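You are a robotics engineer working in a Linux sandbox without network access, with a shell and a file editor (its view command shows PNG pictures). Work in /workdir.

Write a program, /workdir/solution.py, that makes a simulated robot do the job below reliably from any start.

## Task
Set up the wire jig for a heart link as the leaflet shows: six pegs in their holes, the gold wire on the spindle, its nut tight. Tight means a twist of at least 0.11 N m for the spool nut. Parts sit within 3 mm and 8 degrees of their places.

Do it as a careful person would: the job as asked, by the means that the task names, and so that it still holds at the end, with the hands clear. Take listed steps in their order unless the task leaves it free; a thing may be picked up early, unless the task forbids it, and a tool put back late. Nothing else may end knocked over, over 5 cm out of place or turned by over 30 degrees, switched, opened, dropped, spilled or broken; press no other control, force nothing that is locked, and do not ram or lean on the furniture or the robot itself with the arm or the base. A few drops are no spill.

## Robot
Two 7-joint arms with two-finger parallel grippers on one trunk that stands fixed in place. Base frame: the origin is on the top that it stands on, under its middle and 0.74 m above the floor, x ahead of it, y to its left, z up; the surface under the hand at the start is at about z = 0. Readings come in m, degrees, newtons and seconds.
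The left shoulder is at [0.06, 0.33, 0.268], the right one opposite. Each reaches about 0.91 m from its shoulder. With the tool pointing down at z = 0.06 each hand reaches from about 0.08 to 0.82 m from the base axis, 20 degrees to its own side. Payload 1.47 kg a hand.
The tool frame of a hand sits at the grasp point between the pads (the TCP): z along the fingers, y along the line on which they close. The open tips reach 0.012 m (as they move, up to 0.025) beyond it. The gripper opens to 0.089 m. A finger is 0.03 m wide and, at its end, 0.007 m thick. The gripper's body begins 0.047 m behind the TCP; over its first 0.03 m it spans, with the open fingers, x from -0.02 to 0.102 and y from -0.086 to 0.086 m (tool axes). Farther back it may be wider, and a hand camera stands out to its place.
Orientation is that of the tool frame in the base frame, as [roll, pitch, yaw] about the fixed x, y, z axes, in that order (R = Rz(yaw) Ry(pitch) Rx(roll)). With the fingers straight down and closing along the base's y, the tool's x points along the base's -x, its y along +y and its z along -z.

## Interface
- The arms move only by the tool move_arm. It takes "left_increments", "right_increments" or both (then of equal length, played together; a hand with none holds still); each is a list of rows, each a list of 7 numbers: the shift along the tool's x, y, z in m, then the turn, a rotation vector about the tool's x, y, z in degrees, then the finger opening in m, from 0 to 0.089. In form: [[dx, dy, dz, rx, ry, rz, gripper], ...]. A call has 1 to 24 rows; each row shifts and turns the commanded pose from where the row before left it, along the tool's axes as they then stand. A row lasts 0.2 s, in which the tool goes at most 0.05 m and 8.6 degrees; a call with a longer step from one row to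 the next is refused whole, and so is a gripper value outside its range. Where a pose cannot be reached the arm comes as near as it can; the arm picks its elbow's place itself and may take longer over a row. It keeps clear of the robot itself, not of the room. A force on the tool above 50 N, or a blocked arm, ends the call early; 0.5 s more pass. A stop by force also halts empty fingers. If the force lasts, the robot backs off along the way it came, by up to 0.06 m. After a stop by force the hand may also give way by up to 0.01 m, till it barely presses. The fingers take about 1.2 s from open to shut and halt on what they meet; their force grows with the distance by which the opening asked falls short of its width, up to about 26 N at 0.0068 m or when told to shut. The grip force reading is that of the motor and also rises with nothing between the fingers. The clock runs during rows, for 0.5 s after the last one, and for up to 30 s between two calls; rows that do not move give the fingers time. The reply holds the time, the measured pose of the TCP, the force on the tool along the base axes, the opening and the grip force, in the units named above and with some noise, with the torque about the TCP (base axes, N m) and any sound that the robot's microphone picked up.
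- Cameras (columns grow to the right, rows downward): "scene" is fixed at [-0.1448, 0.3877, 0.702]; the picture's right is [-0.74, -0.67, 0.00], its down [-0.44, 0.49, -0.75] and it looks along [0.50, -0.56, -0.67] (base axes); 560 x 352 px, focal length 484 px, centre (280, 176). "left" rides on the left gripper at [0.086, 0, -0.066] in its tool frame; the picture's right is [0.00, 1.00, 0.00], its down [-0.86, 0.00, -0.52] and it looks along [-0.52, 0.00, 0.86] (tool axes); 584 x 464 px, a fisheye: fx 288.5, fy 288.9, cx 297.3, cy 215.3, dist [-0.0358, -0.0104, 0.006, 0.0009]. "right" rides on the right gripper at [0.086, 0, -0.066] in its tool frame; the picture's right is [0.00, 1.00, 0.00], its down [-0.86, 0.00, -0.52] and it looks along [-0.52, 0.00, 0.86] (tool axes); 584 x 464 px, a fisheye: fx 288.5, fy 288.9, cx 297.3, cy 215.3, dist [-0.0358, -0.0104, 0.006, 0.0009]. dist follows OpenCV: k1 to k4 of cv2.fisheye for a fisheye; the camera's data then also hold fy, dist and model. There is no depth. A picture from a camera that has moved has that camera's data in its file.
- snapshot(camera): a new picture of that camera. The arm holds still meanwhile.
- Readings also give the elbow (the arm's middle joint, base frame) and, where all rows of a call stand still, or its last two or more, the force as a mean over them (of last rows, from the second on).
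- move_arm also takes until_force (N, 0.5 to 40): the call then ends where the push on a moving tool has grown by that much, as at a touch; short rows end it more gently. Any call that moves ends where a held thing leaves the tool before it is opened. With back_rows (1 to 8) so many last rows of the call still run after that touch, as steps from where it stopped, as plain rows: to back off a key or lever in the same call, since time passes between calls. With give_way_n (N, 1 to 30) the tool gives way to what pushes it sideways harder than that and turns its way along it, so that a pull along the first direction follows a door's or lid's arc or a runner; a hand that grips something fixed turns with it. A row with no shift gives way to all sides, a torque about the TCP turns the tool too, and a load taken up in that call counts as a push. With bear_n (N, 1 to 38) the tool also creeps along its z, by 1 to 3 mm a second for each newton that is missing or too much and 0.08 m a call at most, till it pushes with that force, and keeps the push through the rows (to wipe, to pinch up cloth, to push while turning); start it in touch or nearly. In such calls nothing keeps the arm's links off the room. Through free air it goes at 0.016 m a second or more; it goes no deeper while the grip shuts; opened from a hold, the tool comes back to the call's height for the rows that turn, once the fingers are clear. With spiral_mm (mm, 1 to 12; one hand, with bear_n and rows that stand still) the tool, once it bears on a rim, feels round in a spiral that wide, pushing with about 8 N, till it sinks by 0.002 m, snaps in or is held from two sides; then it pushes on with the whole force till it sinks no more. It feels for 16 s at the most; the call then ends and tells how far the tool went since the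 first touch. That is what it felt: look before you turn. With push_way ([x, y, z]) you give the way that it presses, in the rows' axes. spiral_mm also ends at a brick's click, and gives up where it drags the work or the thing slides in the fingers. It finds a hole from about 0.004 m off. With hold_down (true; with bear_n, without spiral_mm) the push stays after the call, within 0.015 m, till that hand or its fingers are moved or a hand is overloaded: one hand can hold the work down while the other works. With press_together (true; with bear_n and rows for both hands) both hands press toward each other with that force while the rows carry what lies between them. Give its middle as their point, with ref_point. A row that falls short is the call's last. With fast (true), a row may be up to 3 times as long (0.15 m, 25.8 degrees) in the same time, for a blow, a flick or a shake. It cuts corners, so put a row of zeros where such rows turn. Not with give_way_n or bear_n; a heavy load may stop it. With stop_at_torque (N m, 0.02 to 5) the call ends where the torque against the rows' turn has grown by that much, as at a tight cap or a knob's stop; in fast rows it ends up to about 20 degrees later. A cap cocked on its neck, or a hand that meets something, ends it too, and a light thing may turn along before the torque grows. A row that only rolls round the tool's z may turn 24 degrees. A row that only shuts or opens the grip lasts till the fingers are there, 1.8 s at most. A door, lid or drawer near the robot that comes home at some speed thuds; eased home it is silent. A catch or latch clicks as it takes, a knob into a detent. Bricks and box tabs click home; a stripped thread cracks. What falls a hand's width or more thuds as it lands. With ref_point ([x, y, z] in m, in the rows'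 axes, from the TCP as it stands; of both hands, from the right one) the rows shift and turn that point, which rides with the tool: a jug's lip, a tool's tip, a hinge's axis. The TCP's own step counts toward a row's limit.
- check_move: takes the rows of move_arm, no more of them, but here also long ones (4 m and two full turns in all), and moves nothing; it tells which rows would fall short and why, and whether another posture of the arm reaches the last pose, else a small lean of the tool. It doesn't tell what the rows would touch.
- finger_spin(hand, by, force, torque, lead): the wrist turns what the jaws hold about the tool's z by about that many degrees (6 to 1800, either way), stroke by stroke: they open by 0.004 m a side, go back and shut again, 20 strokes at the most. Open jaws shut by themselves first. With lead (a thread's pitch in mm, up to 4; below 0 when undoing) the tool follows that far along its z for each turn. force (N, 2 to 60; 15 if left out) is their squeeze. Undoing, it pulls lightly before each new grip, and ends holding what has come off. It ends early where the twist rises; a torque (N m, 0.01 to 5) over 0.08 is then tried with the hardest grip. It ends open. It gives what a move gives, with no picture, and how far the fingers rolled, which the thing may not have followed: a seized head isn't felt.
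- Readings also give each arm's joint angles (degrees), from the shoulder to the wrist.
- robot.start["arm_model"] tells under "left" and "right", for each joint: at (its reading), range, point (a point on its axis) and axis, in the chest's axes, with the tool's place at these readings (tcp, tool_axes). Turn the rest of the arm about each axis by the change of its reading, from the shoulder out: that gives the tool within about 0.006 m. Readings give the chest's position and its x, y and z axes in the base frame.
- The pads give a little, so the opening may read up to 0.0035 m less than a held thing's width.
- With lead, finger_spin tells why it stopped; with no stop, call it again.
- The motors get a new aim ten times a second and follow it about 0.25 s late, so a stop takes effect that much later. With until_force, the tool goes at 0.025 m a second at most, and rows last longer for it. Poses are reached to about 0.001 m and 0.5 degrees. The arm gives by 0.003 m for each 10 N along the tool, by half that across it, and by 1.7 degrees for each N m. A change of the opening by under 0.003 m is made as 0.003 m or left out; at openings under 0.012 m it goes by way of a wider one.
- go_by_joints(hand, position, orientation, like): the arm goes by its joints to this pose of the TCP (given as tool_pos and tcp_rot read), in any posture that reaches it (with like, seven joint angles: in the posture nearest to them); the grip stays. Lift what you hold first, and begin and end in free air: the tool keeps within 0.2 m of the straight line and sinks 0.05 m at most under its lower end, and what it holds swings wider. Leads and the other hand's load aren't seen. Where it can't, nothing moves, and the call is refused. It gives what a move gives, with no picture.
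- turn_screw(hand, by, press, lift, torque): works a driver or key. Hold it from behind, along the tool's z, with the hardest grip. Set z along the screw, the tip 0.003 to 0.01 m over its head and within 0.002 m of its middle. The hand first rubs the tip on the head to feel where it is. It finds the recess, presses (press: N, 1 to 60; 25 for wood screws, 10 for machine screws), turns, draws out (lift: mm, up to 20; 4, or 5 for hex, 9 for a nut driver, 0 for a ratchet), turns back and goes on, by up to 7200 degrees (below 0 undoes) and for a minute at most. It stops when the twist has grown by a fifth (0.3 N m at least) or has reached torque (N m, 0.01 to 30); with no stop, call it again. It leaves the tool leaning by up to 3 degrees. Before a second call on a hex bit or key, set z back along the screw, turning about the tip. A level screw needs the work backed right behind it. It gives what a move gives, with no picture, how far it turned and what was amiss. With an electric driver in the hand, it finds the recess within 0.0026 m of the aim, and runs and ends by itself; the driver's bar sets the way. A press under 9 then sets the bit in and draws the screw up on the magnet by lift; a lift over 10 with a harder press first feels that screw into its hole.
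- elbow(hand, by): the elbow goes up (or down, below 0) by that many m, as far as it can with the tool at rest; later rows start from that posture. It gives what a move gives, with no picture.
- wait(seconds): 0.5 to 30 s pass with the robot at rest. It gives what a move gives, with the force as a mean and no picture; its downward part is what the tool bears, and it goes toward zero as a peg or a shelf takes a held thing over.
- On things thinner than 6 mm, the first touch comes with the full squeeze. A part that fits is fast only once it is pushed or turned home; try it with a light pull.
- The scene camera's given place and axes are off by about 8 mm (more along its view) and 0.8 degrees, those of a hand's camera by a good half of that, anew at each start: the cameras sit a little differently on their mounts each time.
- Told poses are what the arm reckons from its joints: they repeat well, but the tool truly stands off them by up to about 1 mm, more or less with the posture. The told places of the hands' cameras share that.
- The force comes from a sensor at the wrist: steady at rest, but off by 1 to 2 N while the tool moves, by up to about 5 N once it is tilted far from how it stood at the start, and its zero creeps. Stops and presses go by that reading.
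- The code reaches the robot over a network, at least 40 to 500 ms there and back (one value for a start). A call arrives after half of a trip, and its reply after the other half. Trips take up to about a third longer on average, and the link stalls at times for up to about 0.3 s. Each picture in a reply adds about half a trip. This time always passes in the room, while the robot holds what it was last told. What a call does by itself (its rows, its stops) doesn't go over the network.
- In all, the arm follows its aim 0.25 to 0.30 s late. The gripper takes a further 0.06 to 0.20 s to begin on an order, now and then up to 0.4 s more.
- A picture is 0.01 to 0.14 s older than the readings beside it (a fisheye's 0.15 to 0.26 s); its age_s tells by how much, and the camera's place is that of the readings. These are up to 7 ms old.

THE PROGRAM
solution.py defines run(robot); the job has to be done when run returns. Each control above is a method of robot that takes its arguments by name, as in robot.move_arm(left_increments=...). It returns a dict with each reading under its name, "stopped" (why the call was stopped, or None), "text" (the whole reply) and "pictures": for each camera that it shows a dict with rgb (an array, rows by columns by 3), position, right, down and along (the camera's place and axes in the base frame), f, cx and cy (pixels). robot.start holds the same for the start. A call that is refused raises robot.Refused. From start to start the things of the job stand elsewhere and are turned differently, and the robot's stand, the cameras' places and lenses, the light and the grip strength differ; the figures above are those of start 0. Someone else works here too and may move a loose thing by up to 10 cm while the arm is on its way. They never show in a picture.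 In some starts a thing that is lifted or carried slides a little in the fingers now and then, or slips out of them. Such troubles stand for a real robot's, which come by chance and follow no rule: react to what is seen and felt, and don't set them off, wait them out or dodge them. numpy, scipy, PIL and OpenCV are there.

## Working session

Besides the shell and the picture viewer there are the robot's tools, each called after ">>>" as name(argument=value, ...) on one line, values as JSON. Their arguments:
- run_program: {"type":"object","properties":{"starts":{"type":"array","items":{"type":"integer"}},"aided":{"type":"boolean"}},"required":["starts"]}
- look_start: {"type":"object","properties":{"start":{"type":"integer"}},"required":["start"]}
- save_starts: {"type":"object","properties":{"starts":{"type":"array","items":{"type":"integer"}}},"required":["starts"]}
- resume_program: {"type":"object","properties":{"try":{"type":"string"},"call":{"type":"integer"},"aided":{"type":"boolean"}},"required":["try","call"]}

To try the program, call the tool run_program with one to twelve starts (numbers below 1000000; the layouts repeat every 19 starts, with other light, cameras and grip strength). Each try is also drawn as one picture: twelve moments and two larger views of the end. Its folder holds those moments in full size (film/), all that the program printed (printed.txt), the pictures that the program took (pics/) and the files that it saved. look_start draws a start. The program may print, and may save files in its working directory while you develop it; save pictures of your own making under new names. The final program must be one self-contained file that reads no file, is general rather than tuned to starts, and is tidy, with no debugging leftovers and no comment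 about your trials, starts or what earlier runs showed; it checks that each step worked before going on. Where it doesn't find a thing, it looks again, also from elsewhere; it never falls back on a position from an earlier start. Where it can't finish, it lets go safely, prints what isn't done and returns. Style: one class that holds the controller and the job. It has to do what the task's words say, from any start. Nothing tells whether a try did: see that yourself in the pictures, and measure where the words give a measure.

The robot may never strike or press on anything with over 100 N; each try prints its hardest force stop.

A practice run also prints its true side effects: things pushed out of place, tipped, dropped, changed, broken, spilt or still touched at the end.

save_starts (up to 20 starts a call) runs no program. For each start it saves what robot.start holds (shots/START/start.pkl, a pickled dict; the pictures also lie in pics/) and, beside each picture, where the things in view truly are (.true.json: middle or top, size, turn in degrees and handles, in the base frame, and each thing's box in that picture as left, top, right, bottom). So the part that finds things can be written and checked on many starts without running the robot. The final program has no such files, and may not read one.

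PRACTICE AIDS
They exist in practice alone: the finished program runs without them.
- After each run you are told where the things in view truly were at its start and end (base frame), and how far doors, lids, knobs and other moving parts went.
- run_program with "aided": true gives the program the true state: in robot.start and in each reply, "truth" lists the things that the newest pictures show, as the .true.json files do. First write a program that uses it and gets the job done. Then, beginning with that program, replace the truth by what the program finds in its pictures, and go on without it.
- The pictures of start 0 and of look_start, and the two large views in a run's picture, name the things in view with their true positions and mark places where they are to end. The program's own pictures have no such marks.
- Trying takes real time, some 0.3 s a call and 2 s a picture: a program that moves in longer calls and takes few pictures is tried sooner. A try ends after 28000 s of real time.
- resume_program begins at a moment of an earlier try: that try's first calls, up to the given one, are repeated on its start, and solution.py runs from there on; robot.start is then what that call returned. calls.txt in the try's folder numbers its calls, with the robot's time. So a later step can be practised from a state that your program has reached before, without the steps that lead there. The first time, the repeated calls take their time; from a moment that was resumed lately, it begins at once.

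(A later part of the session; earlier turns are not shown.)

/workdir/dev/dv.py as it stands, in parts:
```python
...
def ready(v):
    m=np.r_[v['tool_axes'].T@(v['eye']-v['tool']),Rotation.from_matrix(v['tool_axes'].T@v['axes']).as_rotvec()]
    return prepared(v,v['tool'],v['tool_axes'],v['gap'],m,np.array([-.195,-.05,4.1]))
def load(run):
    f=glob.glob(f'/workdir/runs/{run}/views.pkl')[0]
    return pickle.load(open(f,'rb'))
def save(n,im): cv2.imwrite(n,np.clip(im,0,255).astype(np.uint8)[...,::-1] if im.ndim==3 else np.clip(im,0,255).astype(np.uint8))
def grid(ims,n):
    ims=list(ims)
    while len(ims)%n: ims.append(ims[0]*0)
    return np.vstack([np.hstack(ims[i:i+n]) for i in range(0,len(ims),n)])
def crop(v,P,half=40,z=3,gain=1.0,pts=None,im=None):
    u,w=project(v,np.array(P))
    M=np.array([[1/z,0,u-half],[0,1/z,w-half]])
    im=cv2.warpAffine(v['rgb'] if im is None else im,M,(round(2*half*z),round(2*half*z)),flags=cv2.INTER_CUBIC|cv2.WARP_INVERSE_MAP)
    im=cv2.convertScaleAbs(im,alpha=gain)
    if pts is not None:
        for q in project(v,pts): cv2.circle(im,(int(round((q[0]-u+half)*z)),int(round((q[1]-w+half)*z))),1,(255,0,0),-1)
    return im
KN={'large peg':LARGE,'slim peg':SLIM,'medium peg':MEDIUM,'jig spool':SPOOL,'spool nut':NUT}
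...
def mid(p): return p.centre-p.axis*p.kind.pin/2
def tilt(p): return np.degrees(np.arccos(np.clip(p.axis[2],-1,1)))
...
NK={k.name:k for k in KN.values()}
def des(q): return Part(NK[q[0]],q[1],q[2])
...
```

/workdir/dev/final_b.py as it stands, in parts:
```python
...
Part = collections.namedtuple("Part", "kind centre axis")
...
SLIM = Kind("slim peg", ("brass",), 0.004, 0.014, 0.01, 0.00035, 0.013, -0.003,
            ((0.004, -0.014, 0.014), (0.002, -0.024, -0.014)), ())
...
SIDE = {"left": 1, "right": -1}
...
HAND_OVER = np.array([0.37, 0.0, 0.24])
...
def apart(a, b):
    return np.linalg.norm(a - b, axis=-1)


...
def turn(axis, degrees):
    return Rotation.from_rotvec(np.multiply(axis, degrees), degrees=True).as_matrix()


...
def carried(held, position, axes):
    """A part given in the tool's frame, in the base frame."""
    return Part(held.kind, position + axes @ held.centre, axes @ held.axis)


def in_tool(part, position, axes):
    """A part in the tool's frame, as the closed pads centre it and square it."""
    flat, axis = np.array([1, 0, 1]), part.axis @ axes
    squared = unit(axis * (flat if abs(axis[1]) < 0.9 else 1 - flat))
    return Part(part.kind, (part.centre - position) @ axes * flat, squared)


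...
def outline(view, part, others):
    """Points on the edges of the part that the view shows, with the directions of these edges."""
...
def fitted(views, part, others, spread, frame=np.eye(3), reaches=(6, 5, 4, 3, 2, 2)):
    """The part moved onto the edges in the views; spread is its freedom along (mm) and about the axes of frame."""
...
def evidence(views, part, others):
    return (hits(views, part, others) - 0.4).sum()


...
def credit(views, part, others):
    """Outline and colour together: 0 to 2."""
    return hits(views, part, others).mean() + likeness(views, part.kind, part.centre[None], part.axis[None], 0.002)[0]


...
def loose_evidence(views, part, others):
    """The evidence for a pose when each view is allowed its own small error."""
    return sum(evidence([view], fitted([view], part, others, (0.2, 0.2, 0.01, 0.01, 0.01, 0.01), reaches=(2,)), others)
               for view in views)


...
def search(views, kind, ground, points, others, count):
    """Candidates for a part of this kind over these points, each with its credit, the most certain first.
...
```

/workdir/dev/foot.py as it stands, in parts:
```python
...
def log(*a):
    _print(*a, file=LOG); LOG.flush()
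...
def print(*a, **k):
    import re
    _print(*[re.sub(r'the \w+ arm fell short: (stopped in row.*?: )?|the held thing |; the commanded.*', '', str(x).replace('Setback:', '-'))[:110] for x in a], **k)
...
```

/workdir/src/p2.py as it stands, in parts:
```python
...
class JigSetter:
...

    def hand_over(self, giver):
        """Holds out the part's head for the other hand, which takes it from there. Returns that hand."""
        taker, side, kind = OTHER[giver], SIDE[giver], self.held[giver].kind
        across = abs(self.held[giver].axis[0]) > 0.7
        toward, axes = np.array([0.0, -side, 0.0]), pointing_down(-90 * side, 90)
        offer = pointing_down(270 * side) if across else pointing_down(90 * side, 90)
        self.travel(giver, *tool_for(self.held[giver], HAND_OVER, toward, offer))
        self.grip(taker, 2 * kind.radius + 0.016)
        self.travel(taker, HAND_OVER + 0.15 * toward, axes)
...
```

```bash
cd /workdir && cat src/p1.py
```

```text
# ---------------------------------------------------------------- the parts

def flanks(eye, centre, axis, radius):
    """Directions across the axis, toward the eye and sideways, and the angle at which the sight grazes the wall."""
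    sight = eye - centre
    radial = sight - dot(sight, axis) * axis + 1e-9
    toward = unit(radial)
    return toward, np.cross(axis, toward), np.arccos(np.minimum(radius / dot(radial, toward), 1))


def hidden(eye, points, part):
    """Which of the points the part hides from the eye."""
    result, inset = np.zeros(len(points), bool), part.kind.bevel + 1e-4
    start, sight = points - part.centre, eye - points
    height, climb = start @ part.axis, sight @ part.axis + 1e-9
    start, sight = start - height[:, None] * part.axis, sight - climb[:, None] * part.axis
    nearest = -(start * sight).sum(1) / ((sight * sight).sum(1) + 1e-12)
    for radius, low, high in part.kind.cylinders:
        crossings = np.array([low + inset - height, high - inset - height]) / climb
        enter, leave = np.clip(np.sort(crossings, axis=0), 0, 1)
        miss = np.linalg.norm(start + np.clip(nearest, enter, leave)[:, None] * sight, axis=1)
        result |= (leave > enter) & (miss < radius - inset)
    return result


def outline(view, part, others):
    """Points on the edges of the part that the view shows, with the directions of these edges."""
    points, ways = [], []
    kind, centre, axis = part
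    facing = np.sign((view["eye"] - centre) @ axis) * kind.half
    for radius, low, high in kind.cylinders + tuple((ring, facing, facing) for ring in kind.rings):
        toward, across, graze = flanks(view["eye"], centre, axis, radius)
        angles = np.linspace(0, 2 * np.pi, int(min(radius * 3000 + 4, 48)), endpoint=False)[:, None]
        bevel = kind.bevel * (high > low)
        for height in sorted({low + bevel, high - bevel}):
            points.append(centre + height * axis
                          + (radius - bevel) * (np.cos(angles) * toward + np.sin(angles) * across))
            ways.append(np.cos(angles) * across - np.sin(angles) * toward)
        heights = np.arange(low + 0.001, high - 0.0005, 0.002)[:, None]
        for angle in (graze, -graze):
            points.append(centre + heights * axis + radius * (np.cos(angle) * toward + np.sin(angle) * across))
            ways.append(np.tile(axis, (len(heights), 1)))
    points, ways = np.vstack(points), np.vstack(ways)
    shown = in_sight(view, points) > 0.9
    for thing in (part, *others):
        if apart(thing.centre, centre) < 0.09:
            shown &= ~hidden(view["eye"], points, thing)
    return points[shown], ways[shown]


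def edges(view, points, ways, reach):
    """Across each outline point: the normal in the picture, the distance to the edge found, and its clearness."""
    pixels = project(view, points)
    tangent = unit(project(view, points + 1e-4 * ways) - pixels)
    normal = tangent[:, ::-1] * (-1, 1)
    steps = np.arange(-reach - 1.5, reach + 1.6, 0.5)
    profile = sum(sample(view["colour"], (pixels + k * tangent)[:, None] + steps[:, None] * normal[:, None])
                  for k in (-1, 0, 1)) / 3
    slope = apart(profile[:, 4:], profile[:, :-4])
    steps, rows = steps[2:-2], np.arange(len(points))
    best = np.argmax((slope * np.exp(-(steps / reach) ** 2))[:, 1:-1], axis=1) + 1
    before, peak, after = (slope[rows, best + k] for k in (-1, 0, 1))
    offset = steps[best] + 0.5 * np.clip((before - after) / (2 * np.minimum(before - 2 * peak + after, -1e-6)), -2, 2)
    return normal, offset, np.clip((peak - 2) / (3 + 0.1 * profile.mean((1, 2))), 0, 1)


def fitted(views, part, others, spread, frame=np.eye(3), reaches=(6, 5, 4, 3, 2, 2)):
    """The part moved onto the edges in the views; spread is its freedom along (mm) and about the axes of frame."""
    total, prior = np.zeros(6), np.diag(np.r_[np.divide(spread[:3], 1000), np.radians(spread[3:])] ** -2.0)
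    for reach in reaches:
        stiffness, pull = prior.copy(), -prior @ total
        for view in views:
            points, ways = outline(view, part, others)
            if len(points) < 8:
                continue
            normal, offset, clear = edges(view, points, ways, reach)
            moves = [np.broadcast_to(axis, points.shape) for axis in frame.T]
            moves += [np.cross(axis, points - part.centre) for axis in frame.T]
            slopes = dot(project(view, points + 1e-4 * np.array(moves)) - project(view, points), normal)[..., 0] * 1e4
            weighted = slopes * clear / (1 + (offset / (0.35 * reach)) ** 2)
            stiffness += weighted @ slopes.T
            pull += weighted @ offset
        step = np.linalg.solve(stiffness, pull)
        total += step
        part = Part(part.kind, part.centre + frame @ step[:3], Rotation.from_rotvec(frame @ step[3:]).apply(part.axis))
    return part


def hits(views, part, others):
    """For each point of the part's outline, how well it lies on an edge: 0 to 1."""
    found = [np.zeros(1)]
    for view in views:
        points, ways = outline(view, part, others)
        if len(points) >= 8:
            _, offset, clear = edges(view, points, ways, 2)
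            found.append(clear * np.exp(-(offset / 1.3) ** 2))
    return np.concatenate(found)


def evidence(views, part, others):
    return (hits(views, part, others) - 0.4).sum()


def silhouettes(view, cylinder, centres, axes, grown):
    """Sixteen pixels round this cylinder of each of many parts, with the cylinder grown or shrunk by a margin."""
    centres, axes = centres[:, None], axes[:, None]
    radius, low, high = np.add(cylinder, (grown, -grown, grown))
    toward, across, graze = flanks(view["eye"], centres, axes, radius)
    arc, side = np.linspace(-0.8, 0.8, 5)[:, None], np.array([[-0.5], [0.0], [0.5]])
    angles = np.concatenate([graze * arc, np.pi + (np.pi - graze) * arc, graze + 0 * side, -graze + 0 * side], axis=1)
    heights = (high + low) / 2 + (high - low) / 2 * np.r_[[[-1]] * 5, [[1]] * 5, side, side]
    heights = heights * np.where(dot(view["eye"] - centres, axes) > 0, 1, -1)
    return project(view, centres + heights * axes + radius * (np.cos(angles) * toward + np.sin(angles) * across))


def likeness(views, kind, centres, axes, margin):
    """How well parts at these poses stand out in the colours of their kind: 0 to 1."""
    total, weight = np.zeros((2, len(kind.colours), len(centres))) + [[[0]], [[0.02]]]
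    for view, (k, colour) in itertools.product(views, enumerate(kind.colours)):
        inner, outer = (silhouettes(view, kind.cylinders[k], centres, axes, sign * margin) for sign in (-1, 1))
        nearness = in_sight(view, centres) * (0.25 / apart(centres, view["eye"])) ** 4 / 16
        shown = sample(view["open"], inner) * sample(view["open"], outer) * nearness[:, None]
        a, b = sample(view["colour"], inner), sample(view["colour"], outer)
        contrast = np.clip(apart(a, b) / (4 + 0.15 * (a + b).mean(-1)), 0, 1)
        a, b = sample(view[colour], inner), sample(view[colour], outer)
        total[k] += (shown * (0.4 * contrast + 0.2 * a + 0.4 * np.maximum(a - b, 0))).sum(1)
        weight[k] += shown.sum(1)
    return (total / weight).max(0)


def credit(views, part, others):
    """Outline and colour together: 0 to 2."""
    return hits(views, part, others).mean() + likeness(views, part.kind, part.centre[None], part.axis[None], 0.002)[0]


def resting_height(kind, axis, level):
    """The height of a part's middle over a surface; in a rack or the plate an upright peg has its pin in a hole."""
    standing = max(radius * np.hypot(axis[0], axis[1]) - min(low * axis[2], high * axis[2])
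                   for radius, low, high in kind.cylinders)
    return level + np.where((axis[2] > 0.999) & (level > RACK - 0.002), kind.half, standing)


def seeds(views, kind, ground, points, count):
    """Rough poses over these points where something of the kind's colour and size stands out most."""
    places, axes, found = [], [], []
    levels = height_at(ground, points)
    coloured = np.max([consensus(views, colour, points + UP * (levels + share * (2 * kind.half + kind.pin))[..., None])
                       for colour in kind.colours for share in (0.2, 0.8)], axis=0) > 0.3
    near = cv2.dilate(coloured.astype(np.uint8), np.ones((5, 5))) * (height_at(views[0]["floor"], points) < 0.04) > 0
    points, levels = points[near], levels[near]
    for axis in (UP, -UP, *turn(UP, 0)[:2], *turn(UP, 45)[:2]):
        centres = points + UP * resting_height(kind, axis, levels)[:, None]
        face = int(kind is SPOOL and not axis[2])
        middles = centres + axis * np.mean(kind.cylinders[face][1:])
        centres = centres[np.maximum(*(consensus(views, kind.colours[face], middles + (0, y * kind.radius, 0))
                                       for y in (0, 0.7))) > 0.35]
        places.append(centres)
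        axes.append(np.tile(axis, (len(centres), 1)))
    places, axes = np.vstack(places), np.vstack(axes)
    merit = likeness(views, kind, places, axes, min(0.6 * kind.radius, 0.004))
    while len(found) < count and merit.max(initial=0) > 0.35:
        found.append(Part(kind, places[merit.argmax()], axes[merit.argmax()]))
        merit[apart(places[:, :2], found[-1].centre[:2]) < kind.radius + kind.half + 0.002] = 0
    return found


def settled(views, part, others, levels):
    """The part fitted onto one of the levels; where it is nearly upright or level, it is made exactly so."""
    tilt = angle_between(part.axis * np.sign(part.axis[2]), UP)
    if 7 < tilt < 82:
        return fitted(views, part, others, (10, 10, 0.6, 10, 10, 10), reaches=(4, 3, 2, 2))
    axis = unit(part.axis * ((0, 0, 1) if tilt < 45 else (1, 1, 0)))
    height = min(resting_height(part.kind, axis, levels), key=lambda z: abs(z - part.centre[2]))
    centre = np.r_[part.centre[:2], height if abs(height - part.centre[2]) < 0.004 else part.centre[2]]
    return fitted(views, Part(part.kind, centre, axis), others, (10, 10, 0.1, 0.001, 0.001, 10),
                  reaches=(6, 5, 4, 3, 2, 2)[2 * (part.kind.radius < 0.01):])


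def oddness(part, ground, levels):
    """How unlikely a part is to rest so: afloat, on a narrow end, or leaning with nothing to lean on."""
    kind, centre, axis = part
    span, tilt = np.linspace(-1, 1, 7) * (kind.radius + kind.half), angle_between(axis, UP)
    propped = height_at(ground, centre + lattice(span, span, 0.0)).max() > underside(part) + 0.005
    if tilt < 1 or abs(tilt - 90) < 1:
        cost = tilt / 30 + 10 * (kind is SLIM and tilt < 1 and centre[2] < RACK + kind.half - 0.001)
    elif tilt > 179:
        cost = 5 + 10 * max(kind.half / kind.radius - 1, 0)
    else:
        cost = 4 if kind is LARGE and 40 < tilt < 56 else 9 if propped else 25
    return cost + 1500 * max(abs(centre[2] - resting_height(kind, axis, levels)).min() - 0.0015, 0)


def loose_evidence(views, part, others):
    """The evidence for a pose when each view is allowed its own small error."""
    return sum(evidence([view], fitted([view], part, others, (0.2, 0.2, 0.01, 0.01, 0.01, 0.01), reaches=(2,)), others)
               for view in views)


def posed(views, guess, ground, others, trust=0):
    """The pose near the guess that explains the views best: upright, on its head, lying or leaning."""
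    kind, seed, _ = guess
    leaning = [turn(UP, yaw) @ turn([0, 1, 0], tilt) @ UP for tilt, step in ((20, 60), (45, 30), (68, 24))
               for yaw in range(0, 360, step)]
    attitudes = [UP, -UP] + [turn(UP, yaw)[0] for yaw in range(0, 180, 15)] + leaning
    span = np.linspace(-1, 1, 5) * (kind.radius + 0.006)
    levels = np.unique(height_at(ground, seed + lattice(span, span, 0.0)).round(3))[:3]
    axes = np.repeat(attitudes, len(levels), axis=0)
    heights = np.concatenate([resting_height(kind, axis, levels) for axis in attitudes])
    sight = seed - views[0]["eye"]
    centres = seed + (heights[:, None] - seed[2]) / sight[2] * sight
    steps = lattice((-1, 0, 1), (-1, 0, 1), 0.0).reshape(-1, 3)
    for size in max(kind.radius, 0.008) * np.array([0.45, 0.35, 0.22, 0.12]):
        trials = centres[:, None] + size * steps
        merit = likeness(views, kind, trials.reshape(-1, 3), np.repeat(axes, len(steps), axis=0),
                         min(size, 0.6 * kind.radius)).reshape(len(axes), -1)
        centres = trials[np.arange(len(axes)), merit.argmax(1)]
    ranked = np.argsort(-merit.max(1))
    options = [Part(kind, centres[k], axes[k]) for k in np.flatnonzero(abs(axes[:, 2]) == 1)]
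    options += [Part(kind, centres[k], sign * axes[k]) for k in ranked[axes[ranked, 2] == 0][:2] for sign in (1, -1)]
    options += [fitted(views, Part(kind, centres[k], sign * axes[k]), others, (10, 10, 1, 12, 12, 12))
                for k in ranked[:3] for sign in (1, -1)]

    def judged(rough, bonus=0):
        part = settled(views, rough, others, levels)
        colour = 25 * len(views) * likeness(views, kind, part.centre[None], part.axis[None], 0.0015)[0]
        return colour + loose_evidence(views, part, others) - oddness(part, ground, levels) + bonus, part

    scored = [judged(guess, trust), *map(judged, options)]
    _, lying = max(scored, key=lambda entry: entry[0] - 20 * (abs(entry[1].axis[2]) > 0.01))
    if kind.pin and abs(lying.axis[2]) < 0.01:
        scored += [judged(Part(kind, lying.centre + shift * kind.half * lying.axis, sign * lying.axis))
                   for shift in (-0.8, -0.4, 0.4, 0.8) for sign in (1, -1)]
    _, best = max(scored, key=first)
    return best._replace(axis=-best.axis) if kind is SPOOL and best.axis[2] < 0 else best


def overlap(a, b):
    """Whether two parts would take up the same room."""
    def enters(one, other):
        margin, offset = 0.6 * min(one.kind.radius, one.kind.half), one.centre - other.centre
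        return (abs(offset @ other.axis) < other.kind.half + margin
                and np.linalg.norm(np.cross(offset, other.axis)) < other.kind.radius + margin)
    return enters(a, b) or enters(b, a)


def search(views, kind, ground, points, others, count):
    """Candidates for a part of this kind over these points, each with its credit, the most certain first.

    Credit is taken off for standing beyond the board, where the leaflet's pictures and the robot look like parts,
    and for touching a part of the same colour, whose rim may be all that is seen.
    """
    found, kept = [], []
    for seed in seeds(views, kind, ground, points, count):
        showing = [view for view in views if in_sight(view, seed.centre[None])[0] > 0]
        nearest = sorted(showing, key=lambda view: apart(view["eye"], seed.centre))[:3]
        if nearest:
            part = posed(nearest, seed, ground, others)
            level = height_at(nearest[0]["floor"], part.centre[None])[0]
            astray = abs(level - np.array([MAT, RACK, PLATE])).min() > 1e-5
            touching = any(other.kind is not kind and set(other.kind.colours) & set(kind.colours) and
                           apart(other.centre[:2], part.centre[:2]) < other.kind.radius + kind.radius + 0.002
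                           for other in others)
            found.append((credit(nearest, part, others) - 0.3 * astray - 0.3 * touching, part))
    for value, part in sorted(found, key=lambda entry: -entry[0]):
        if not any(overlap(part, other) for other in (*others, *(other for _, other in kept))):
            kept.append((value, part))
    return kept


def followed(view, part):
    """A held part fitted to the view. That tells depth poorly, so the part is held to the likeliest ways of sliding."""
    closing = view["tool_axes"][:, 1]
    frame = np.column_stack([np.cross(closing, part.axis), closing, part.axis])
    trials = [((across, 0, 0), 0, (2, 0.5, 0.05, 0.3, 0.3, 0.3), 0) for across in (0, -0.003, 0.003)]
    trials += [((0, 0, along), 0, (0.05, 0.5, 2, 0.3, 0.3, 0.3), 1) for along in (-0.002, -0.005, -0.008)]
    trials += [((0, 0, along), tilt, (3, 0.5, 3, 0.3, 10, 0.3), 14) for along in (0, -0.005) for tilt in (0, -15, 15)]
    options = []
    for shift, tilt, spread, cost in trials:
        start = Part(part.kind, part.centre + frame @ shift, turn(closing, tilt) @ part.axis)
        option = fitted([view], start, [], spread, frame, (4, 3, 2, 2))
        across, _, along = (option.centre - part.centre) @ frame * 1000
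        cost += np.clip(3 * (abs(across) - 1), 0, 6) + np.clip(3 * along, 0, 6) + 0.5 * max(-along - 2, 0)
        options.append((evidence([view], option, []) - cost, option))
    return max(options, key=first)[1]
```

```bash
cd /workdir && cat > dev/t_inh.py <<'EOF'
import glob,re,sys
for f in sorted(glob.glob('/workdir/runs/0[2-9]*_start*/log.txt')):
    L=open(f).read().split('\n'); prev=None
    for i,l in enumerate(L):
        if '  close ' in l: prev=None; cl=l
        m=re.search(r'in_hand d \[(.*?)\] ang (\S+) cr (\S+)',l)
        if m:
            d=[float(x) for x in m.group(1).split()]; a=float(m.group(2))
            ho=any('-> pass' in x for x in L[max(i-4,0):i])
            if max(map(abs,d))>2.2 or (prev is not None and abs(a-prev)>3) or (ho and prev is None and abs(a)>3):
                out=[re.sub(r'\[\d+s v\d+\]\s*','',x)[:46] for x in L[i+1:i+9] if 'shows' in x or 'SETBACK' in x][:1]
                n=0
                for x in L[i+1:i+14]:
                    if 'shows' in x or 'SETBACK' in x: break
                    n+='in_hand' in x
                print(f[14:26],re.search(r'close \w+ (\w+)',cl).group(1),'HO' if ho else '',l.split(']')[0],d,a,m.group(3),'n',n,out, re.search(r'err.*',l).group(0) if 'err' in l else '')
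            prev=a
EOF
python3 dev/t_inh.py; grep -c in_hand runs/0[2-9]*_start*/log.txt | awk -F: '{s+=$2} END{print s}'; grep -h -- "-> pass" runs/0[2-9]*_start*/log.txt | awk '{print $4,$5}' | sort | uniq -c
```

```text
024_start59/ slim  [450s v50 [-2.3, 0.0, -0.4] 10.0 0.88 n 1 ['shows 2  False [-0.6 -0.6  0.1] t 2 cr 1.03'] err[-2.3 -1.1 -9.6] tt0
024_start63/ spool  [829s v91 [0.0, 0.0, 4.0] -0.1 1.74 n 1 ['shows 7  True [-1.3 -0.6  0.7] t 2 cr 1.23'] err[-0.2  0.4 -0.8] tt0
025_start89/ large  [193s v25 [0.0, -0.0, 2.9] 0.1 1.37 n 1 ['shows 0  True [-0.2  0.1 -0. ] t 1 cr 1.33'] err[-0.1  0.7 -0. ] tt0
028_start76/ large HO [618s v30 [0.0, 0.0, 4.3] -0.1 0.97 n 2 ['shows 1  True [-0.  -0.6  0.3] t 2 cr 1.38'] err[ 0.4 -3.   1.7] tt1
030_start107 slim  [310s v39 [-1.4, 0.0, 3.7] 19.9 0.79 n 0 ['shows 2  True [-0.1 -0.2 -0.3] t 2 cr 1.34'] err[ 0.2 -0.3 -4.8] tt1
030_start110 slim  [1546s v150 [0.0, -0.0, 5.6] -0.1 0.84 n 0 ['shows 3  True [-0.3 -0.2 -0.4] t 1 cr 1.75'] err[ 0.1  0.4 -6. ] tt0
030_start113 slim HO [864s v80 [-0.8, 0.0, 0.6] 7.2 1.43 n 1 ['shows 3  True [-0.2 -0.3 -0.3] t 1 cr 1.42'] err[0.3 0.9 0.2] tt6
040_start223 spool  [742s v71 [-0.0, 0.0, 3.2] 0.2 1.75 n 1 ['shows 7  True [-0.3 -0.8  0.8] t 3 cr 1.73'] 
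040_start225 large  [234s v31 [-0.0, 0.0, 2.6] 0.0 1.16 n 1 ['shows 1  True [0.2 0.3 0.4] t 2 cr 1.49'] 
040_start240 large  [243s v32 [0.0, 0.0, 2.6] -0.4 1.29 n 0 ['shows 1  True [ 0.2 -0.5 -0. ] t 1 cr 1.37'] 
041_start309 slim HO [394s v44 [0.8, 0.0, 0.3] 20.2 1.34 n 1 ['shows 3  True [-0.5  0.4 -0. ] t 1 cr 1.51'] 
041_start312 spool  [1374s v111 [0.1, -0.0, 8.1] -0.4 1.42 n 1 ['shows 6  True [-0.   0.2 -0. ] t 1 cr 1.74'] 
041_start314 medium  [482s v55 [0.0, 0.0, 3.5] -0.2 1.67 n 1 ['shows 5  True [-0.5 -0.1 -0.4] t 0 cr 1.63'] 
041_start315 slim HO [737s v69 [-0.7, 0.0, 4.2] 19.6 1.01 n 1 ['shows 3  False [-0.1  0.2 -0.1] t 0 cr 0.54'] 
965
     48 large peg
     39 medium peg
     42 slim peg
      3 spool [
     22 spool nut
```

```bash
cd /workdir/dev && cat > t_315.py <<'EOF'
from dv import *
vs=load('041_start315'); ims=[]
for i in (69,70):
    v=ready(vs[i]); h=des(vs[i]['held']); p=carried(h,v['tool'],v['tool_axes'])
    closing=v['tool_axes'][:,1]; frame=np.column_stack([np.cross(closing,p.axis),closing,p.axis])
    print(i,'held',h.centre*1e3,h.axis, 'gap',v['gap'])
    top=p.centre+p.axis*p.kind.half
    res=[]
    for ang in range(-10,50,5):
        ax=v['tool_axes']@np.array([np.sin(np.radians(ang)),0,-np.cos(np.radians(ang))])
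        best=None
        for dz in (-.004,-.002,0,.002,.004):
          for dx in (-.002,0,.002):
            s=Part(SLIM,top+v['tool_axes']@(dx,0,dz)-ax*SLIM.half,ax)
            o=fitted([v],s,[],(3,.5,3,.3,.3,.3),frame,(4,3,2,2)); e=evidence([v],o,[])
            if best is None or e>best[0]: best=(e,o)
        q=in_tool(best[1],v['tool'],v['tool_axes']); print(ang,round(best[0],1),round(credit([v],best[1],[]),2),((q.centre+q.axis*SLIM.half)*1e3).round(1))
        if ang in (0,10,20,25,30): ims.append(crop(v,v['tool']+v['tool_axes'][:,2]*.025,30,160/30,1.3,outline(v,best[1],[])[0]))
save('/workdir/a.png',grid(ims,5))
EOF
python3 t_315.py
```

```text
69 held [ 0.8119  0.     29.9378] [-0.0067  0.     -1.    ] gap 0.0079
-10 -1.6 0.52 [ 0.2  0.  17.9]
-5 0.2 0.91 [-1.6  0.  13.7]
0 3.8 0.91 [ 0.8  0.  13.2]
5 4.5 0.88 [-2.   0.  20.5]
10 5.2 0.9 [ 1.7  0.  18.1]
15 7.1 1.13 [ 1.6  0.  22.9]
20 15.0 1.4 [ 4.5  0.  21.3]
25 8.5 1.37 [-0.1  0.  20.1]
30 7.2 1.37 [ 0.2  0.  20.1]
35 4.7 1.26 [ 3.5  0.  18.8]
40 13.9 1.71 [ 3.8  0.  21.8]
45 11.3 1.13 [ 1.2  0.  19.8]
70 held [ 0.095  0.    34.134] [ 0.3362 -0.     -0.9418] gap 0.0079
-10 -2.9 0.79 [ 1.8  0.  22.2]
-5 -1.7 0.67 [ 0.3  0.  17.6]
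0 -0.3 0.74 [ 2.2  0.  16.2]
5 9.2 0.94 [ 0.9  0.  17.1]
10 7.7 1.05 [ 2.9  0.  23.3]
15 11.9 1.2 [ 6.7  0.  18.6]
20 14.4 1.32 [ 6.2  0.  19.2]
25 9.3 1.16 [ 5.6  0.  25.5]
30 13.6 1.2 [ 8.   0.  25.1]
35 16.2 1.71 [ 4.4  0.  21.4]
40 22.0 1.87 [ 3.8  0.  22.1]
45 18.9 1.65 [ 0.9  0.  26. ]
```

View /workdir/a.png

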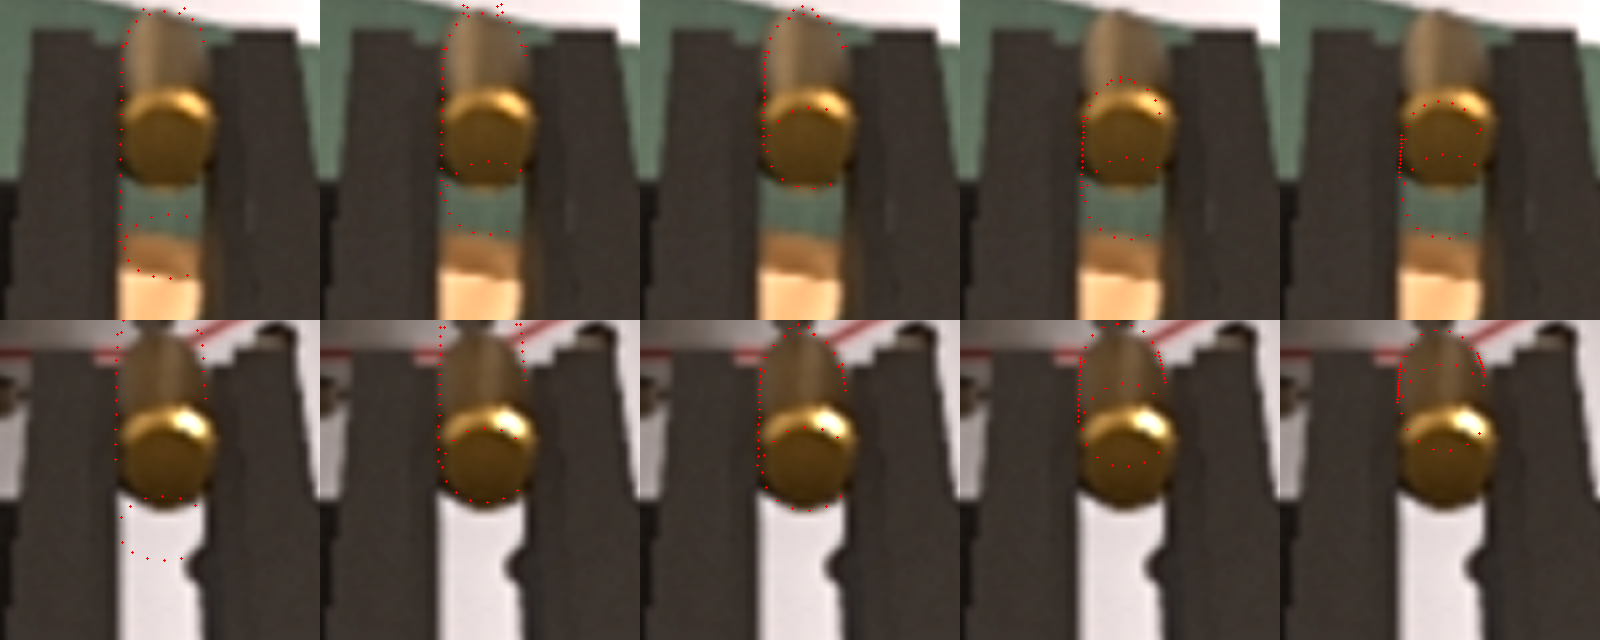

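```bash
cd /workdir/dev && cat > mk_ho.py <<'EOF'
from dv import *
import re
out=[]
for d in sorted(glob.glob('/workdir/runs/0[2-9]*_start*/views.pkl')):
    run=d.split('/')[3]; L=open(d.replace('views.pkl','log.txt')).read().split('\n')
    if not any('-> pass' in l for l in L): continue
    try: vs=load(run)
    except Exception: continue
    idx=[i for i,v in enumerate(vs) if 'hand_over' in v['tag']]
    for i in idx:
        if i+1 in idx and (i-1 not in idx):
            cl=[l for l in L if f' v{i-1}]' in l and ' close ' in l]
            if not cl: continue
            m=re.search(r'close (\w+) ([a-z ]+) \[.*gap (\S+) local \[(.*)\]',cl[0]); 
            pl=[l for l in L if f' v{i-2}]' in l and 'plan' in l]
            nxt=[l for l in L if (f' v{i+1}]' in l or f' v{i+2}]' in l) and ('close' in l or 'in_hand' in l or 'SETBACK' in l)]
            out.append(dict(run=run,i=i,views=vs[i:i+2],giver=m.group(1),kind=m.group(2),gap=float(m.group(3))/1e3,local=np.array([float(x) for x in m.group(4).split()])/1e3,nxt=nxt))
pickle.dump(out,open('ho.pkl','wb')); print(len(out))
EOF
python3 mk_ho.py; ls -la ho.pkl; cat t_sur.py; df -h /workdir | tail -1
```

```text
63
-rw-r--r-- 1 agent agent 102777919 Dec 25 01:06 ho.pkl
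from dv import *
# t_sur.py run[:k] ...  replays each survey (or the k-th) of a run
def surveys(vs):
    out=[];cur=[]
    for i,v in enumerate(vs):
        if 'survey' in v['tag'] and 'find_jig' not in v['tag']: cur.append(i)
        elif cur and 'survey' not in v['tag'] or cur and 'find_jig' in v['tag']: out.append(cur);cur=[]
    return out+[cur]*bool(cur)
if __name__=='__main__':
  ims=[]
  for a in sys.argv[1:]:
    r=a.split(':')[0]; vs=load(r)
    for n,idx in enumerate(surveys(vs)):
        if ':' in a and str(n) not in a.split(':')[1].split(','): continue
        t0=time.time(); V=[ready(vs[i]) for i in idx]; T=truths([vs[i] for i in idx]); last=vs[idx[-1]]; jig=last['jig']
        fl,foot=furniture(V,jig); build_up(fl,placed(jig,PLATE_CORNERS),PLATE); V=[dict(v,floor=fl) for v in V]
        others=[Part(ROD,placed(jig,(0,SPINDLE,ROD.half)),UP)]+[Part(STEPS[s].kind,placed(jig,STEPS[s].place),UP) for s in last['done']]
        g=fl.copy()
        for p in others[1:]:
            for rim in rims(p): build_up(g,rim,rim[:,2].max())
        pts=lattice(np.arange(.06,foot+.06,.003),np.arange(-.6,.6,.003),0.)
        print(r,n,idx[0],len(V),end=' ')
        for name,k in (('jig spool',SPOOL),('spool nut',NUT),('large peg',LARGE),('medium peg',MEDIUM),('slim peg',SLIM)):
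            cnt=sum(s.kind is k and i not in last['done'] for i,s in enumerate(STEPS))
            if not cnt: continue
            P=search(V,k,g,pts,others,cnt+(2 if len(V)<10 else 5)); out=[]
            for j,(cr,p) in enumerate(P[:cnt+1]):
                t=min([t for t in T if t['name']==name] or [dict(centre=[9,9,9])],key=lambda t:np.linalg.norm(t['centre']-mid(p))); e=np.linalg.norm(t['centre']-mid(p))*1e3
                good=e<3.5 and abs(tilt(p)-t['tilt'])<9
                out.append('%.2f'%cr if good else '(e%.0f t%d/%d %.2f)'%(e,round(tilt(p)),t['tilt'],cr) if e<14 else ('X' if j<cnt else 'x')+'%.2f'%cr+(str((p.centre*1e3).round().astype(int).tolist()) if j<cnt or cr>1.0 else ''))
            others+=[p for cr,p in P[:cnt] if cr>1.1]
            print('|',k.name[:2]+k.name[-1],' '.join(out),end=' ')
        print('%.0fs'%(time.time()-t0),flush=True)
/dev/vda        252G   12G   70G  15% /
```

```bash
cd /workdir/dev && cat > t_ho2.py <<'EOF'
from dv import *
H=pickle.load(open('ho.pkl','rb')); ims=[]
for h in H:
    V=[ready(v) for v in h['views']]; kind=NK[h['kind']]; toward=np.array([0,-SIDE[h['giver']],0.]); start=Part(kind,HAND_OVER,toward); closing=np.array([1.,0,0])
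    t0=time.time()
    shifts=np.vstack([np.zeros(3),.004*np.eye(3),-.004*np.eye(3)])
    def best(trials):
        o=[]
        for shift,tl,free in trials:
            ax=turn(closing,tl)@start.axis
            p=fitted(V,Part(kind,start.centre+shift+kind.half*(ax-start.axis),ax),[],(3,3,3,free,free,free)); o.append((loose_evidence(V,p,[]),p))
        return max(o,key=first)
    a=best([(s,0,.1) for s in shifts]); b=best([(s,0,8) for s in shifts]); c=best([(s,t,8) for t in (-36,-24,-12,12,24,36) for s in (shifts[0],shifts[3],shifts[6])])
    T=[t for t in (h['views'][1]['truth'] or []) if KN.get(t['name']) is kind and t['centre'][2]>.15]
    def f(x):
        p=x[1]; s='%5.1f cr%.2f t%3.0f y%3.0f'%(x[0],credit(V,p,[]),tilt(p),np.degrees(np.arcsin(p.axis[0])))
        if T: s+=' e%.1f'%(apart(mid(p),np.array(T[0]['centre']))*1e3)
        return s
    print(h['run'][:3],h['run'][9:],h['i'],h['kind'][:3]+h['kind'][-1],'tt',T[0]['tilt'] if T else '-','|',f(a),'|',f(b),'|',f(c),'***' if c[0]>max(a[0]+15,b[0]+2) else '',flush=True)
EOF
python3 t_ho2.py
```

```text
022 24 43 larg tt 90 |  62.9 cr1.68 t 90 y  0 e0.9 |  64.9 cr1.69 t 89 y  0 e0.8 |  64.7 cr1.69 t 89 y  1 e0.8 
022 24 84 spot tt 90 |  45.7 cr1.64 t 90 y  0 e0.5 |  57.6 cr1.70 t 94 y -1 e0.4 |  57.7 cr1.70 t 94 y -1 e0.4 
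022 24 100 spot tt 90 |  42.0 cr1.62 t 90 y  0 e1.6 |  51.9 cr1.67 t 94 y -2 e1.2 |  49.7 cr1.66 t 95 y -2 e1.4 
023 45 34 larg tt 94 |  51.9 cr1.67 t 90 y -0 e0.9 |  58.4 cr1.70 t 98 y -1 e0.9 |  59.0 cr1.70 t 98 y -1 e0.9 
023 45 64 slig tt 90 |  19.1 cr1.40 t 90 y -0 e2.3 |  31.9 cr1.60 t 83 y -1 e4.5 |  39.6 cr1.67 t 79 y  0 e3.0 ***
023 45 111 medg tt 90 |  25.9 cr1.42 t 90 y -0 e1.3 |  26.9 cr1.41 t 90 y -1 e1.4 |  27.2 cr1.28 t 77 y  3 e7.1 
023 46 34 larg tt 90 |  46.4 cr1.57 t 90 y -0 e2.1 |  51.7 cr1.60 t 89 y -1 e2.2 |  49.9 cr1.61 t 89 y -1 e2.2 
023 52 44 larg tt 90 |  61.3 cr1.68 t 90 y -0 e1.5 |  65.0 cr1.71 t 89 y -1 e1.4 |  65.3 cr1.70 t 89 y -1 e1.4 
023 55 82 spot tt 90 |  45.8 cr1.54 t 90 y  0 e0.3 |  51.5 cr1.60 t 90 y  3 e0.5 |  46.7 cr1.56 t 94 y -0 e0.4 
024 58 62 slig tt 88 |  33.7 cr1.53 t 90 y -0 e1.4 |  20.9 cr1.38 t 88 y -3 e2.2 |  33.2 cr1.61 t 78 y  1 e3.2 
024 58 86 medg tt 90 |  29.3 cr1.44 t 90 y -0 e1.7 |  31.5 cr1.45 t 88 y -1 e1.8 |  31.9 cr1.52 t 71 y -0 e5.2 
024 59 85 slig tt 90 |  16.7 cr1.35 t 90 y -0 e2.1 |  25.9 cr1.40 t 89 y -3 e2.0 |  31.1 cr1.48 t 80 y -3 e3.4 
024 63 68 medg tt 90 |  27.4 cr1.40 t 90 y -0 e0.6 |  24.4 cr1.36 t 88 y  2 e1.4 |  26.6 cr1.38 t 92 y  1 e1.1 
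024 66 43 larg tt 90 |  67.0 cr1.75 t 90 y  0 e0.7 |  66.9 cr1.76 t 89 y  0 e0.6 |  67.0 cr1.76 t 89 y  0 e0.6 
024 66 126 slig tt 90 |  24.5 cr1.41 t 90 y  0 e0.5 |  21.8 cr1.38 t 90 y -0 e0.3 |  26.7 cr1.51 t 83 y -1 e3.3 
024 67 72 medg tt 90 |  35.6 cr1.48 t 90 y -0 e0.6 |  38.7 cr1.51 t 91 y -1 e0.8 |  38.4 cr1.50 t 91 y -0 e0.8 
024 69 43 larg tt 90 |  47.2 cr1.70 t 90 y -0 e1.4 |  60.1 cr1.76 t 95 y -0 e0.8 |  59.5 cr1.76 t 95 y -0 e0.8 
024 69 58 larg tt 90 |  55.4 cr1.24 t 90 y -0 e1.0 |  69.1 cr1.34 t 94 y -1 e0.7 |  69.4 cr1.34 t 95 y -1 e0.7 
024 69 98 slig tt 89 |  26.7 cr1.21 t 90 y  0 e0.5 |  24.4 cr1.19 t 89 y -2 e0.8 |  29.5 cr1.17 t 63 y  3 e3.4 
024 69 144 medg tt 90 |  37.4 cr1.51 t 90 y -0 e1.1 |  36.3 cr1.49 t 89 y -1 e1.1 |  36.1 cr1.48 t 89 y -0 e1.2 
024 69 167 spol tt 90 |  91.5 cr1.01 t 90 y  0 e0.8 |  94.8 cr1.01 t 90 y  0 e0.8 |  94.5 cr1.01 t 90 y  1 e0.8 
025 80 93 spot tt 90 |  40.5 cr1.53 t 90 y  0 e1.4 |  55.8 cr1.62 t 94 y  2 e1.7 |  54.1 cr1.60 t 94 y  1 e1.7 
025 83 66 larg tt 90 |  52.4 cr1.66 t 90 y -0 e1.1 |  58.7 cr1.70 t 94 y -2 e0.4 |  58.8 cr1.70 t 94 y -1 e0.5 
025 83 118 medg tt 90 |  40.6 cr1.51 t 90 y -0 e1.2 |  39.9 cr1.52 t 90 y -1 e1.1 |  40.8 cr1.51 t 90 y -1 e1.3 
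025 84 44 larg tt 90 |  37.3 cr1.53 t 90 y  0 e3.1 |  53.6 cr1.64 t 94 y -0 e2.1 |  53.6 cr1.64 t 94 y -0 e2.1 
025 84 59 larg tt 90 |  41.4 cr1.58 t 90 y -0 e2.6 |  58.5 cr1.69 t 94 y -1 e2.0 |  59.5 cr1.69 t 94 y -1 e1.9 
025 89 56 slig tt 89 |  30.1 cr1.51 t 90 y  0 e1.5 |  30.8 cr1.51 t 90 y  0 e1.5 |  29.3 cr1.52 t 88 y  0 e2.5 
025 91 44 larg tt 90 |  44.2 cr1.61 t 90 y -0 e1.1 |  51.7 cr1.61 t 94 y  1 e0.4 |  54.0 cr1.64 t 95 y  0 e0.5 
025 91 74 slig tt 90 |  27.3 cr1.53 t 90 y  0 e2.2 |  28.3 cr1.54 t 91 y  0 e1.4 |  33.2 cr1.67 t 80 y  1 e3.1 
025 92 62 slig tt 90 |  37.6 cr1.59 t 90 y -0 e0.6 |  36.7 cr1.60 t 90 y -0 e1.0 |  38.7 cr1.60 t 91 y -0 e0.8 
025 92 90 medg tt 90 |  33.6 cr1.48 t 90 y -0 e0.4 |  33.3 cr1.47 t 89 y -1 e0.4 |  33.3 cr1.47 t 88 y -1 e0.5 
025 93 82 slig tt 90 |  37.6 cr1.56 t 90 y  0 e1.0 |  38.1 cr1.57 t 90 y  0 e0.8 |  35.8 cr1.56 t 89 y  0 e0.8 
025 93 125 spot tt 90 |  49.2 cr1.62 t 90 y  0 e1.0 |  52.9 cr1.65 t 93 y  2 e0.9 |  51.8 cr1.63 t 93 y  0 e1.1 
028 76 28 larg tt 90 |  40.8 cr1.58 t 90 y -0 e2.0 |  50.1 cr1.68 t 84 y -1 e2.1 |  51.3 cr1.63 t 95 y  2 e0.6 
029 87 41 larg tt 90 |  59.7 cr1.65 t 90 y -0 e0.8 |  61.0 cr1.65 t 90 y -1 e0.8 |  60.4 cr1.65 t 90 y -0 e0.8 
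030 101 73 slig tt 90 |  28.6 cr1.43 t 90 y -0 e1.2 |  29.5 cr1.46 t 90 y -1 e1.3 |  29.9 cr1.51 t 81 y -1 e3.7 
030 101 106 medg tt 90 |  34.5 cr1.48 t 90 y  0 e1.3 |  37.4 cr1.47 t 89 y  2 e1.2 |  37.9 cr1.48 t 89 y  2 e1.2 
030 101 121 medg tt 90 |  25.6 cr1.37 t 90 y -0 e0.8 |  31.8 cr1.45 t 92 y -1 e0.8 |  32.2 cr1.45 t 93 y -1 e0.5 
030 104 73 slig tt 90 |  39.1 cr1.61 t 90 y  0 e0.4 |  38.6 cr1.61 t 91 y  0 e0.4 |  38.0 cr1.60 t 89 y  0 e0.6 
030 104 107 medg tt 90 |  33.8 cr1.46 t 90 y  0 e1.3 |  33.3 cr1.45 t 91 y  0 e1.0 |  33.0 cr1.44 t 91 y  0 e0.7 
030 105 54 larg tt 90 |  55.4 cr1.63 t 90 y  0 e1.1 |  64.9 cr1.71 t 94 y  1 e0.8 |  65.3 cr1.71 t 94 y  1 e0.8 
030 105 63 larg tt 90 |  53.0 cr1.70 t 90 y -0 e1.0 |  54.8 cr1.72 t 93 y  0 e0.6 |  54.5 cr1.72 t 93 y  0 e0.6 
030 105 90 slig tt 90 |  36.1 cr1.52 t 90 y -0 e1.4 |  33.9 cr1.50 t 90 y -1 e1.3 |  26.2 cr1.50 t 85 y -2 e2.6 
030 110 147 slig tt 90 |  33.9 cr1.47 t 90 y -0 e1.2 |  41.6 cr1.55 t 92 y -0 e1.2 |  45.8 cr1.68 t 77 y  0 e4.3 
030 111 46 larg tt 90 |  51.1 cr1.60 t 90 y -0 e3.1 |  55.8 cr1.63 t 93 y  0 e1.8 |  56.7 cr1.63 t 94 y  0 e1.6 
030 111 89 medg tt 90 |  29.3 cr1.39 t 90 y -0 e1.3 |  33.3 cr1.39 t 90 y -1 e2.1 |  31.7 cr1.33 t 79 y  1 e4.6 
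030 111 105 medg tt 90 |  34.8 cr1.46 t 90 y -0 e2.1 |  37.2 cr1.47 t 92 y -1 e2.2 |  37.9 cr1.48 t 92 y -1 e2.0 
030 113 78 slig tt 90 |  24.5 cr1.43 t 90 y  0 e3.3 |  24.0 cr1.41 t 90 y  3 e2.9 |  24.5 cr1.31 t 77 y -1 e4.1 
030 113 122 medg tt 90 |  26.8 cr1.37 t 90 y  0 e2.9 |  28.7 cr1.37 t 91 y  1 e2.4 |  29.9 cr1.37 t 91 y  1 e2.2 
030 117 59 slig tt 90 |  29.2 cr1.53 t 90 y  0 e0.5 |  29.7 cr1.53 t 89 y  0 e0.5 |  35.3 cr1.69 t 80 y  1 e3.2 
030 118 44 larg tt 90 |  58.9 cr1.66 t 90 y -0 e0.8 |  60.5 cr1.67 t 92 y -1 e0.9 |  60.7 cr1.68 t 94 y -1 e1.0 
030 81 91 spot tt 90 |  49.0 cr1.62 t 90 y -0 e2.3 |  62.0 cr1.69 t 94 y  1 e2.3 |  61.6 cr1.69 t 94 y  1 e2.1 
031 113 84 slig tt 90 |  26.3 cr1.44 t 90 y -0 e2.1 |  22.3 cr1.41 t 89 y  3 e0.8 |  25.1 cr1.52 t 80 y  2 e3.9 
040 226 77 spot tt - |  52.5 cr1.65 t 90 y  0 |  60.3 cr1.72 t 88 y  6 |  60.2 cr1.67 t 93 y  3 
040 233 71 spot tt - |  47.3 cr1.61 t 90 y  0 |  52.4 cr1.68 t 89 y  5 |  54.3 cr1.64 t 94 y -1 
040 240 81 medg tt - |  24.3 cr1.37 t 90 y  0 |  31.0 cr1.43 t 91 y  2 |  32.4 cr1.44 t 92 y  3 
040 245 70 spot tt - |  40.2 cr1.60 t 90 y -0 |  50.0 cr1.66 t 86 y -9 |  52.8 cr1.65 t 94 y -2 
041 309 71 spot tt - |  54.8 cr1.67 t 90 y  0 |  64.1 cr1.70 t 91 y  6 |  62.4 cr1.67 t 90 y  4 
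041 312 34 larg tt - |  38.0 cr1.54 t 90 y -0 |  40.4 cr1.56 t 88 y -2 |  40.3 cr1.57 t 85 y -0 
041 312 94 medg tt - |  32.8 cr1.45 t 90 y -0 |  34.1 cr1.46 t 92 y -2 |  33.4 cr1.47 t 94 y -2 
041 312 102 medg tt - |  33.5 cr1.46 t 90 y -0 |  37.7 cr1.50 t 89 y -1 |  36.1 cr1.49 t 89 y -1 
041 315 34 larg tt - |  38.9 cr1.44 t 90 y -0 |  43.3 cr1.48 t 89 y -1 |  43.3 cr1.48 t 89 y -1 
041 315 67 slig tt - |  -5.3 cr0.84 t 90 y  0 |   3.9 cr0.95 t 85 y  0 |  37.3 cr1.62 t 65 y  1 ***
```

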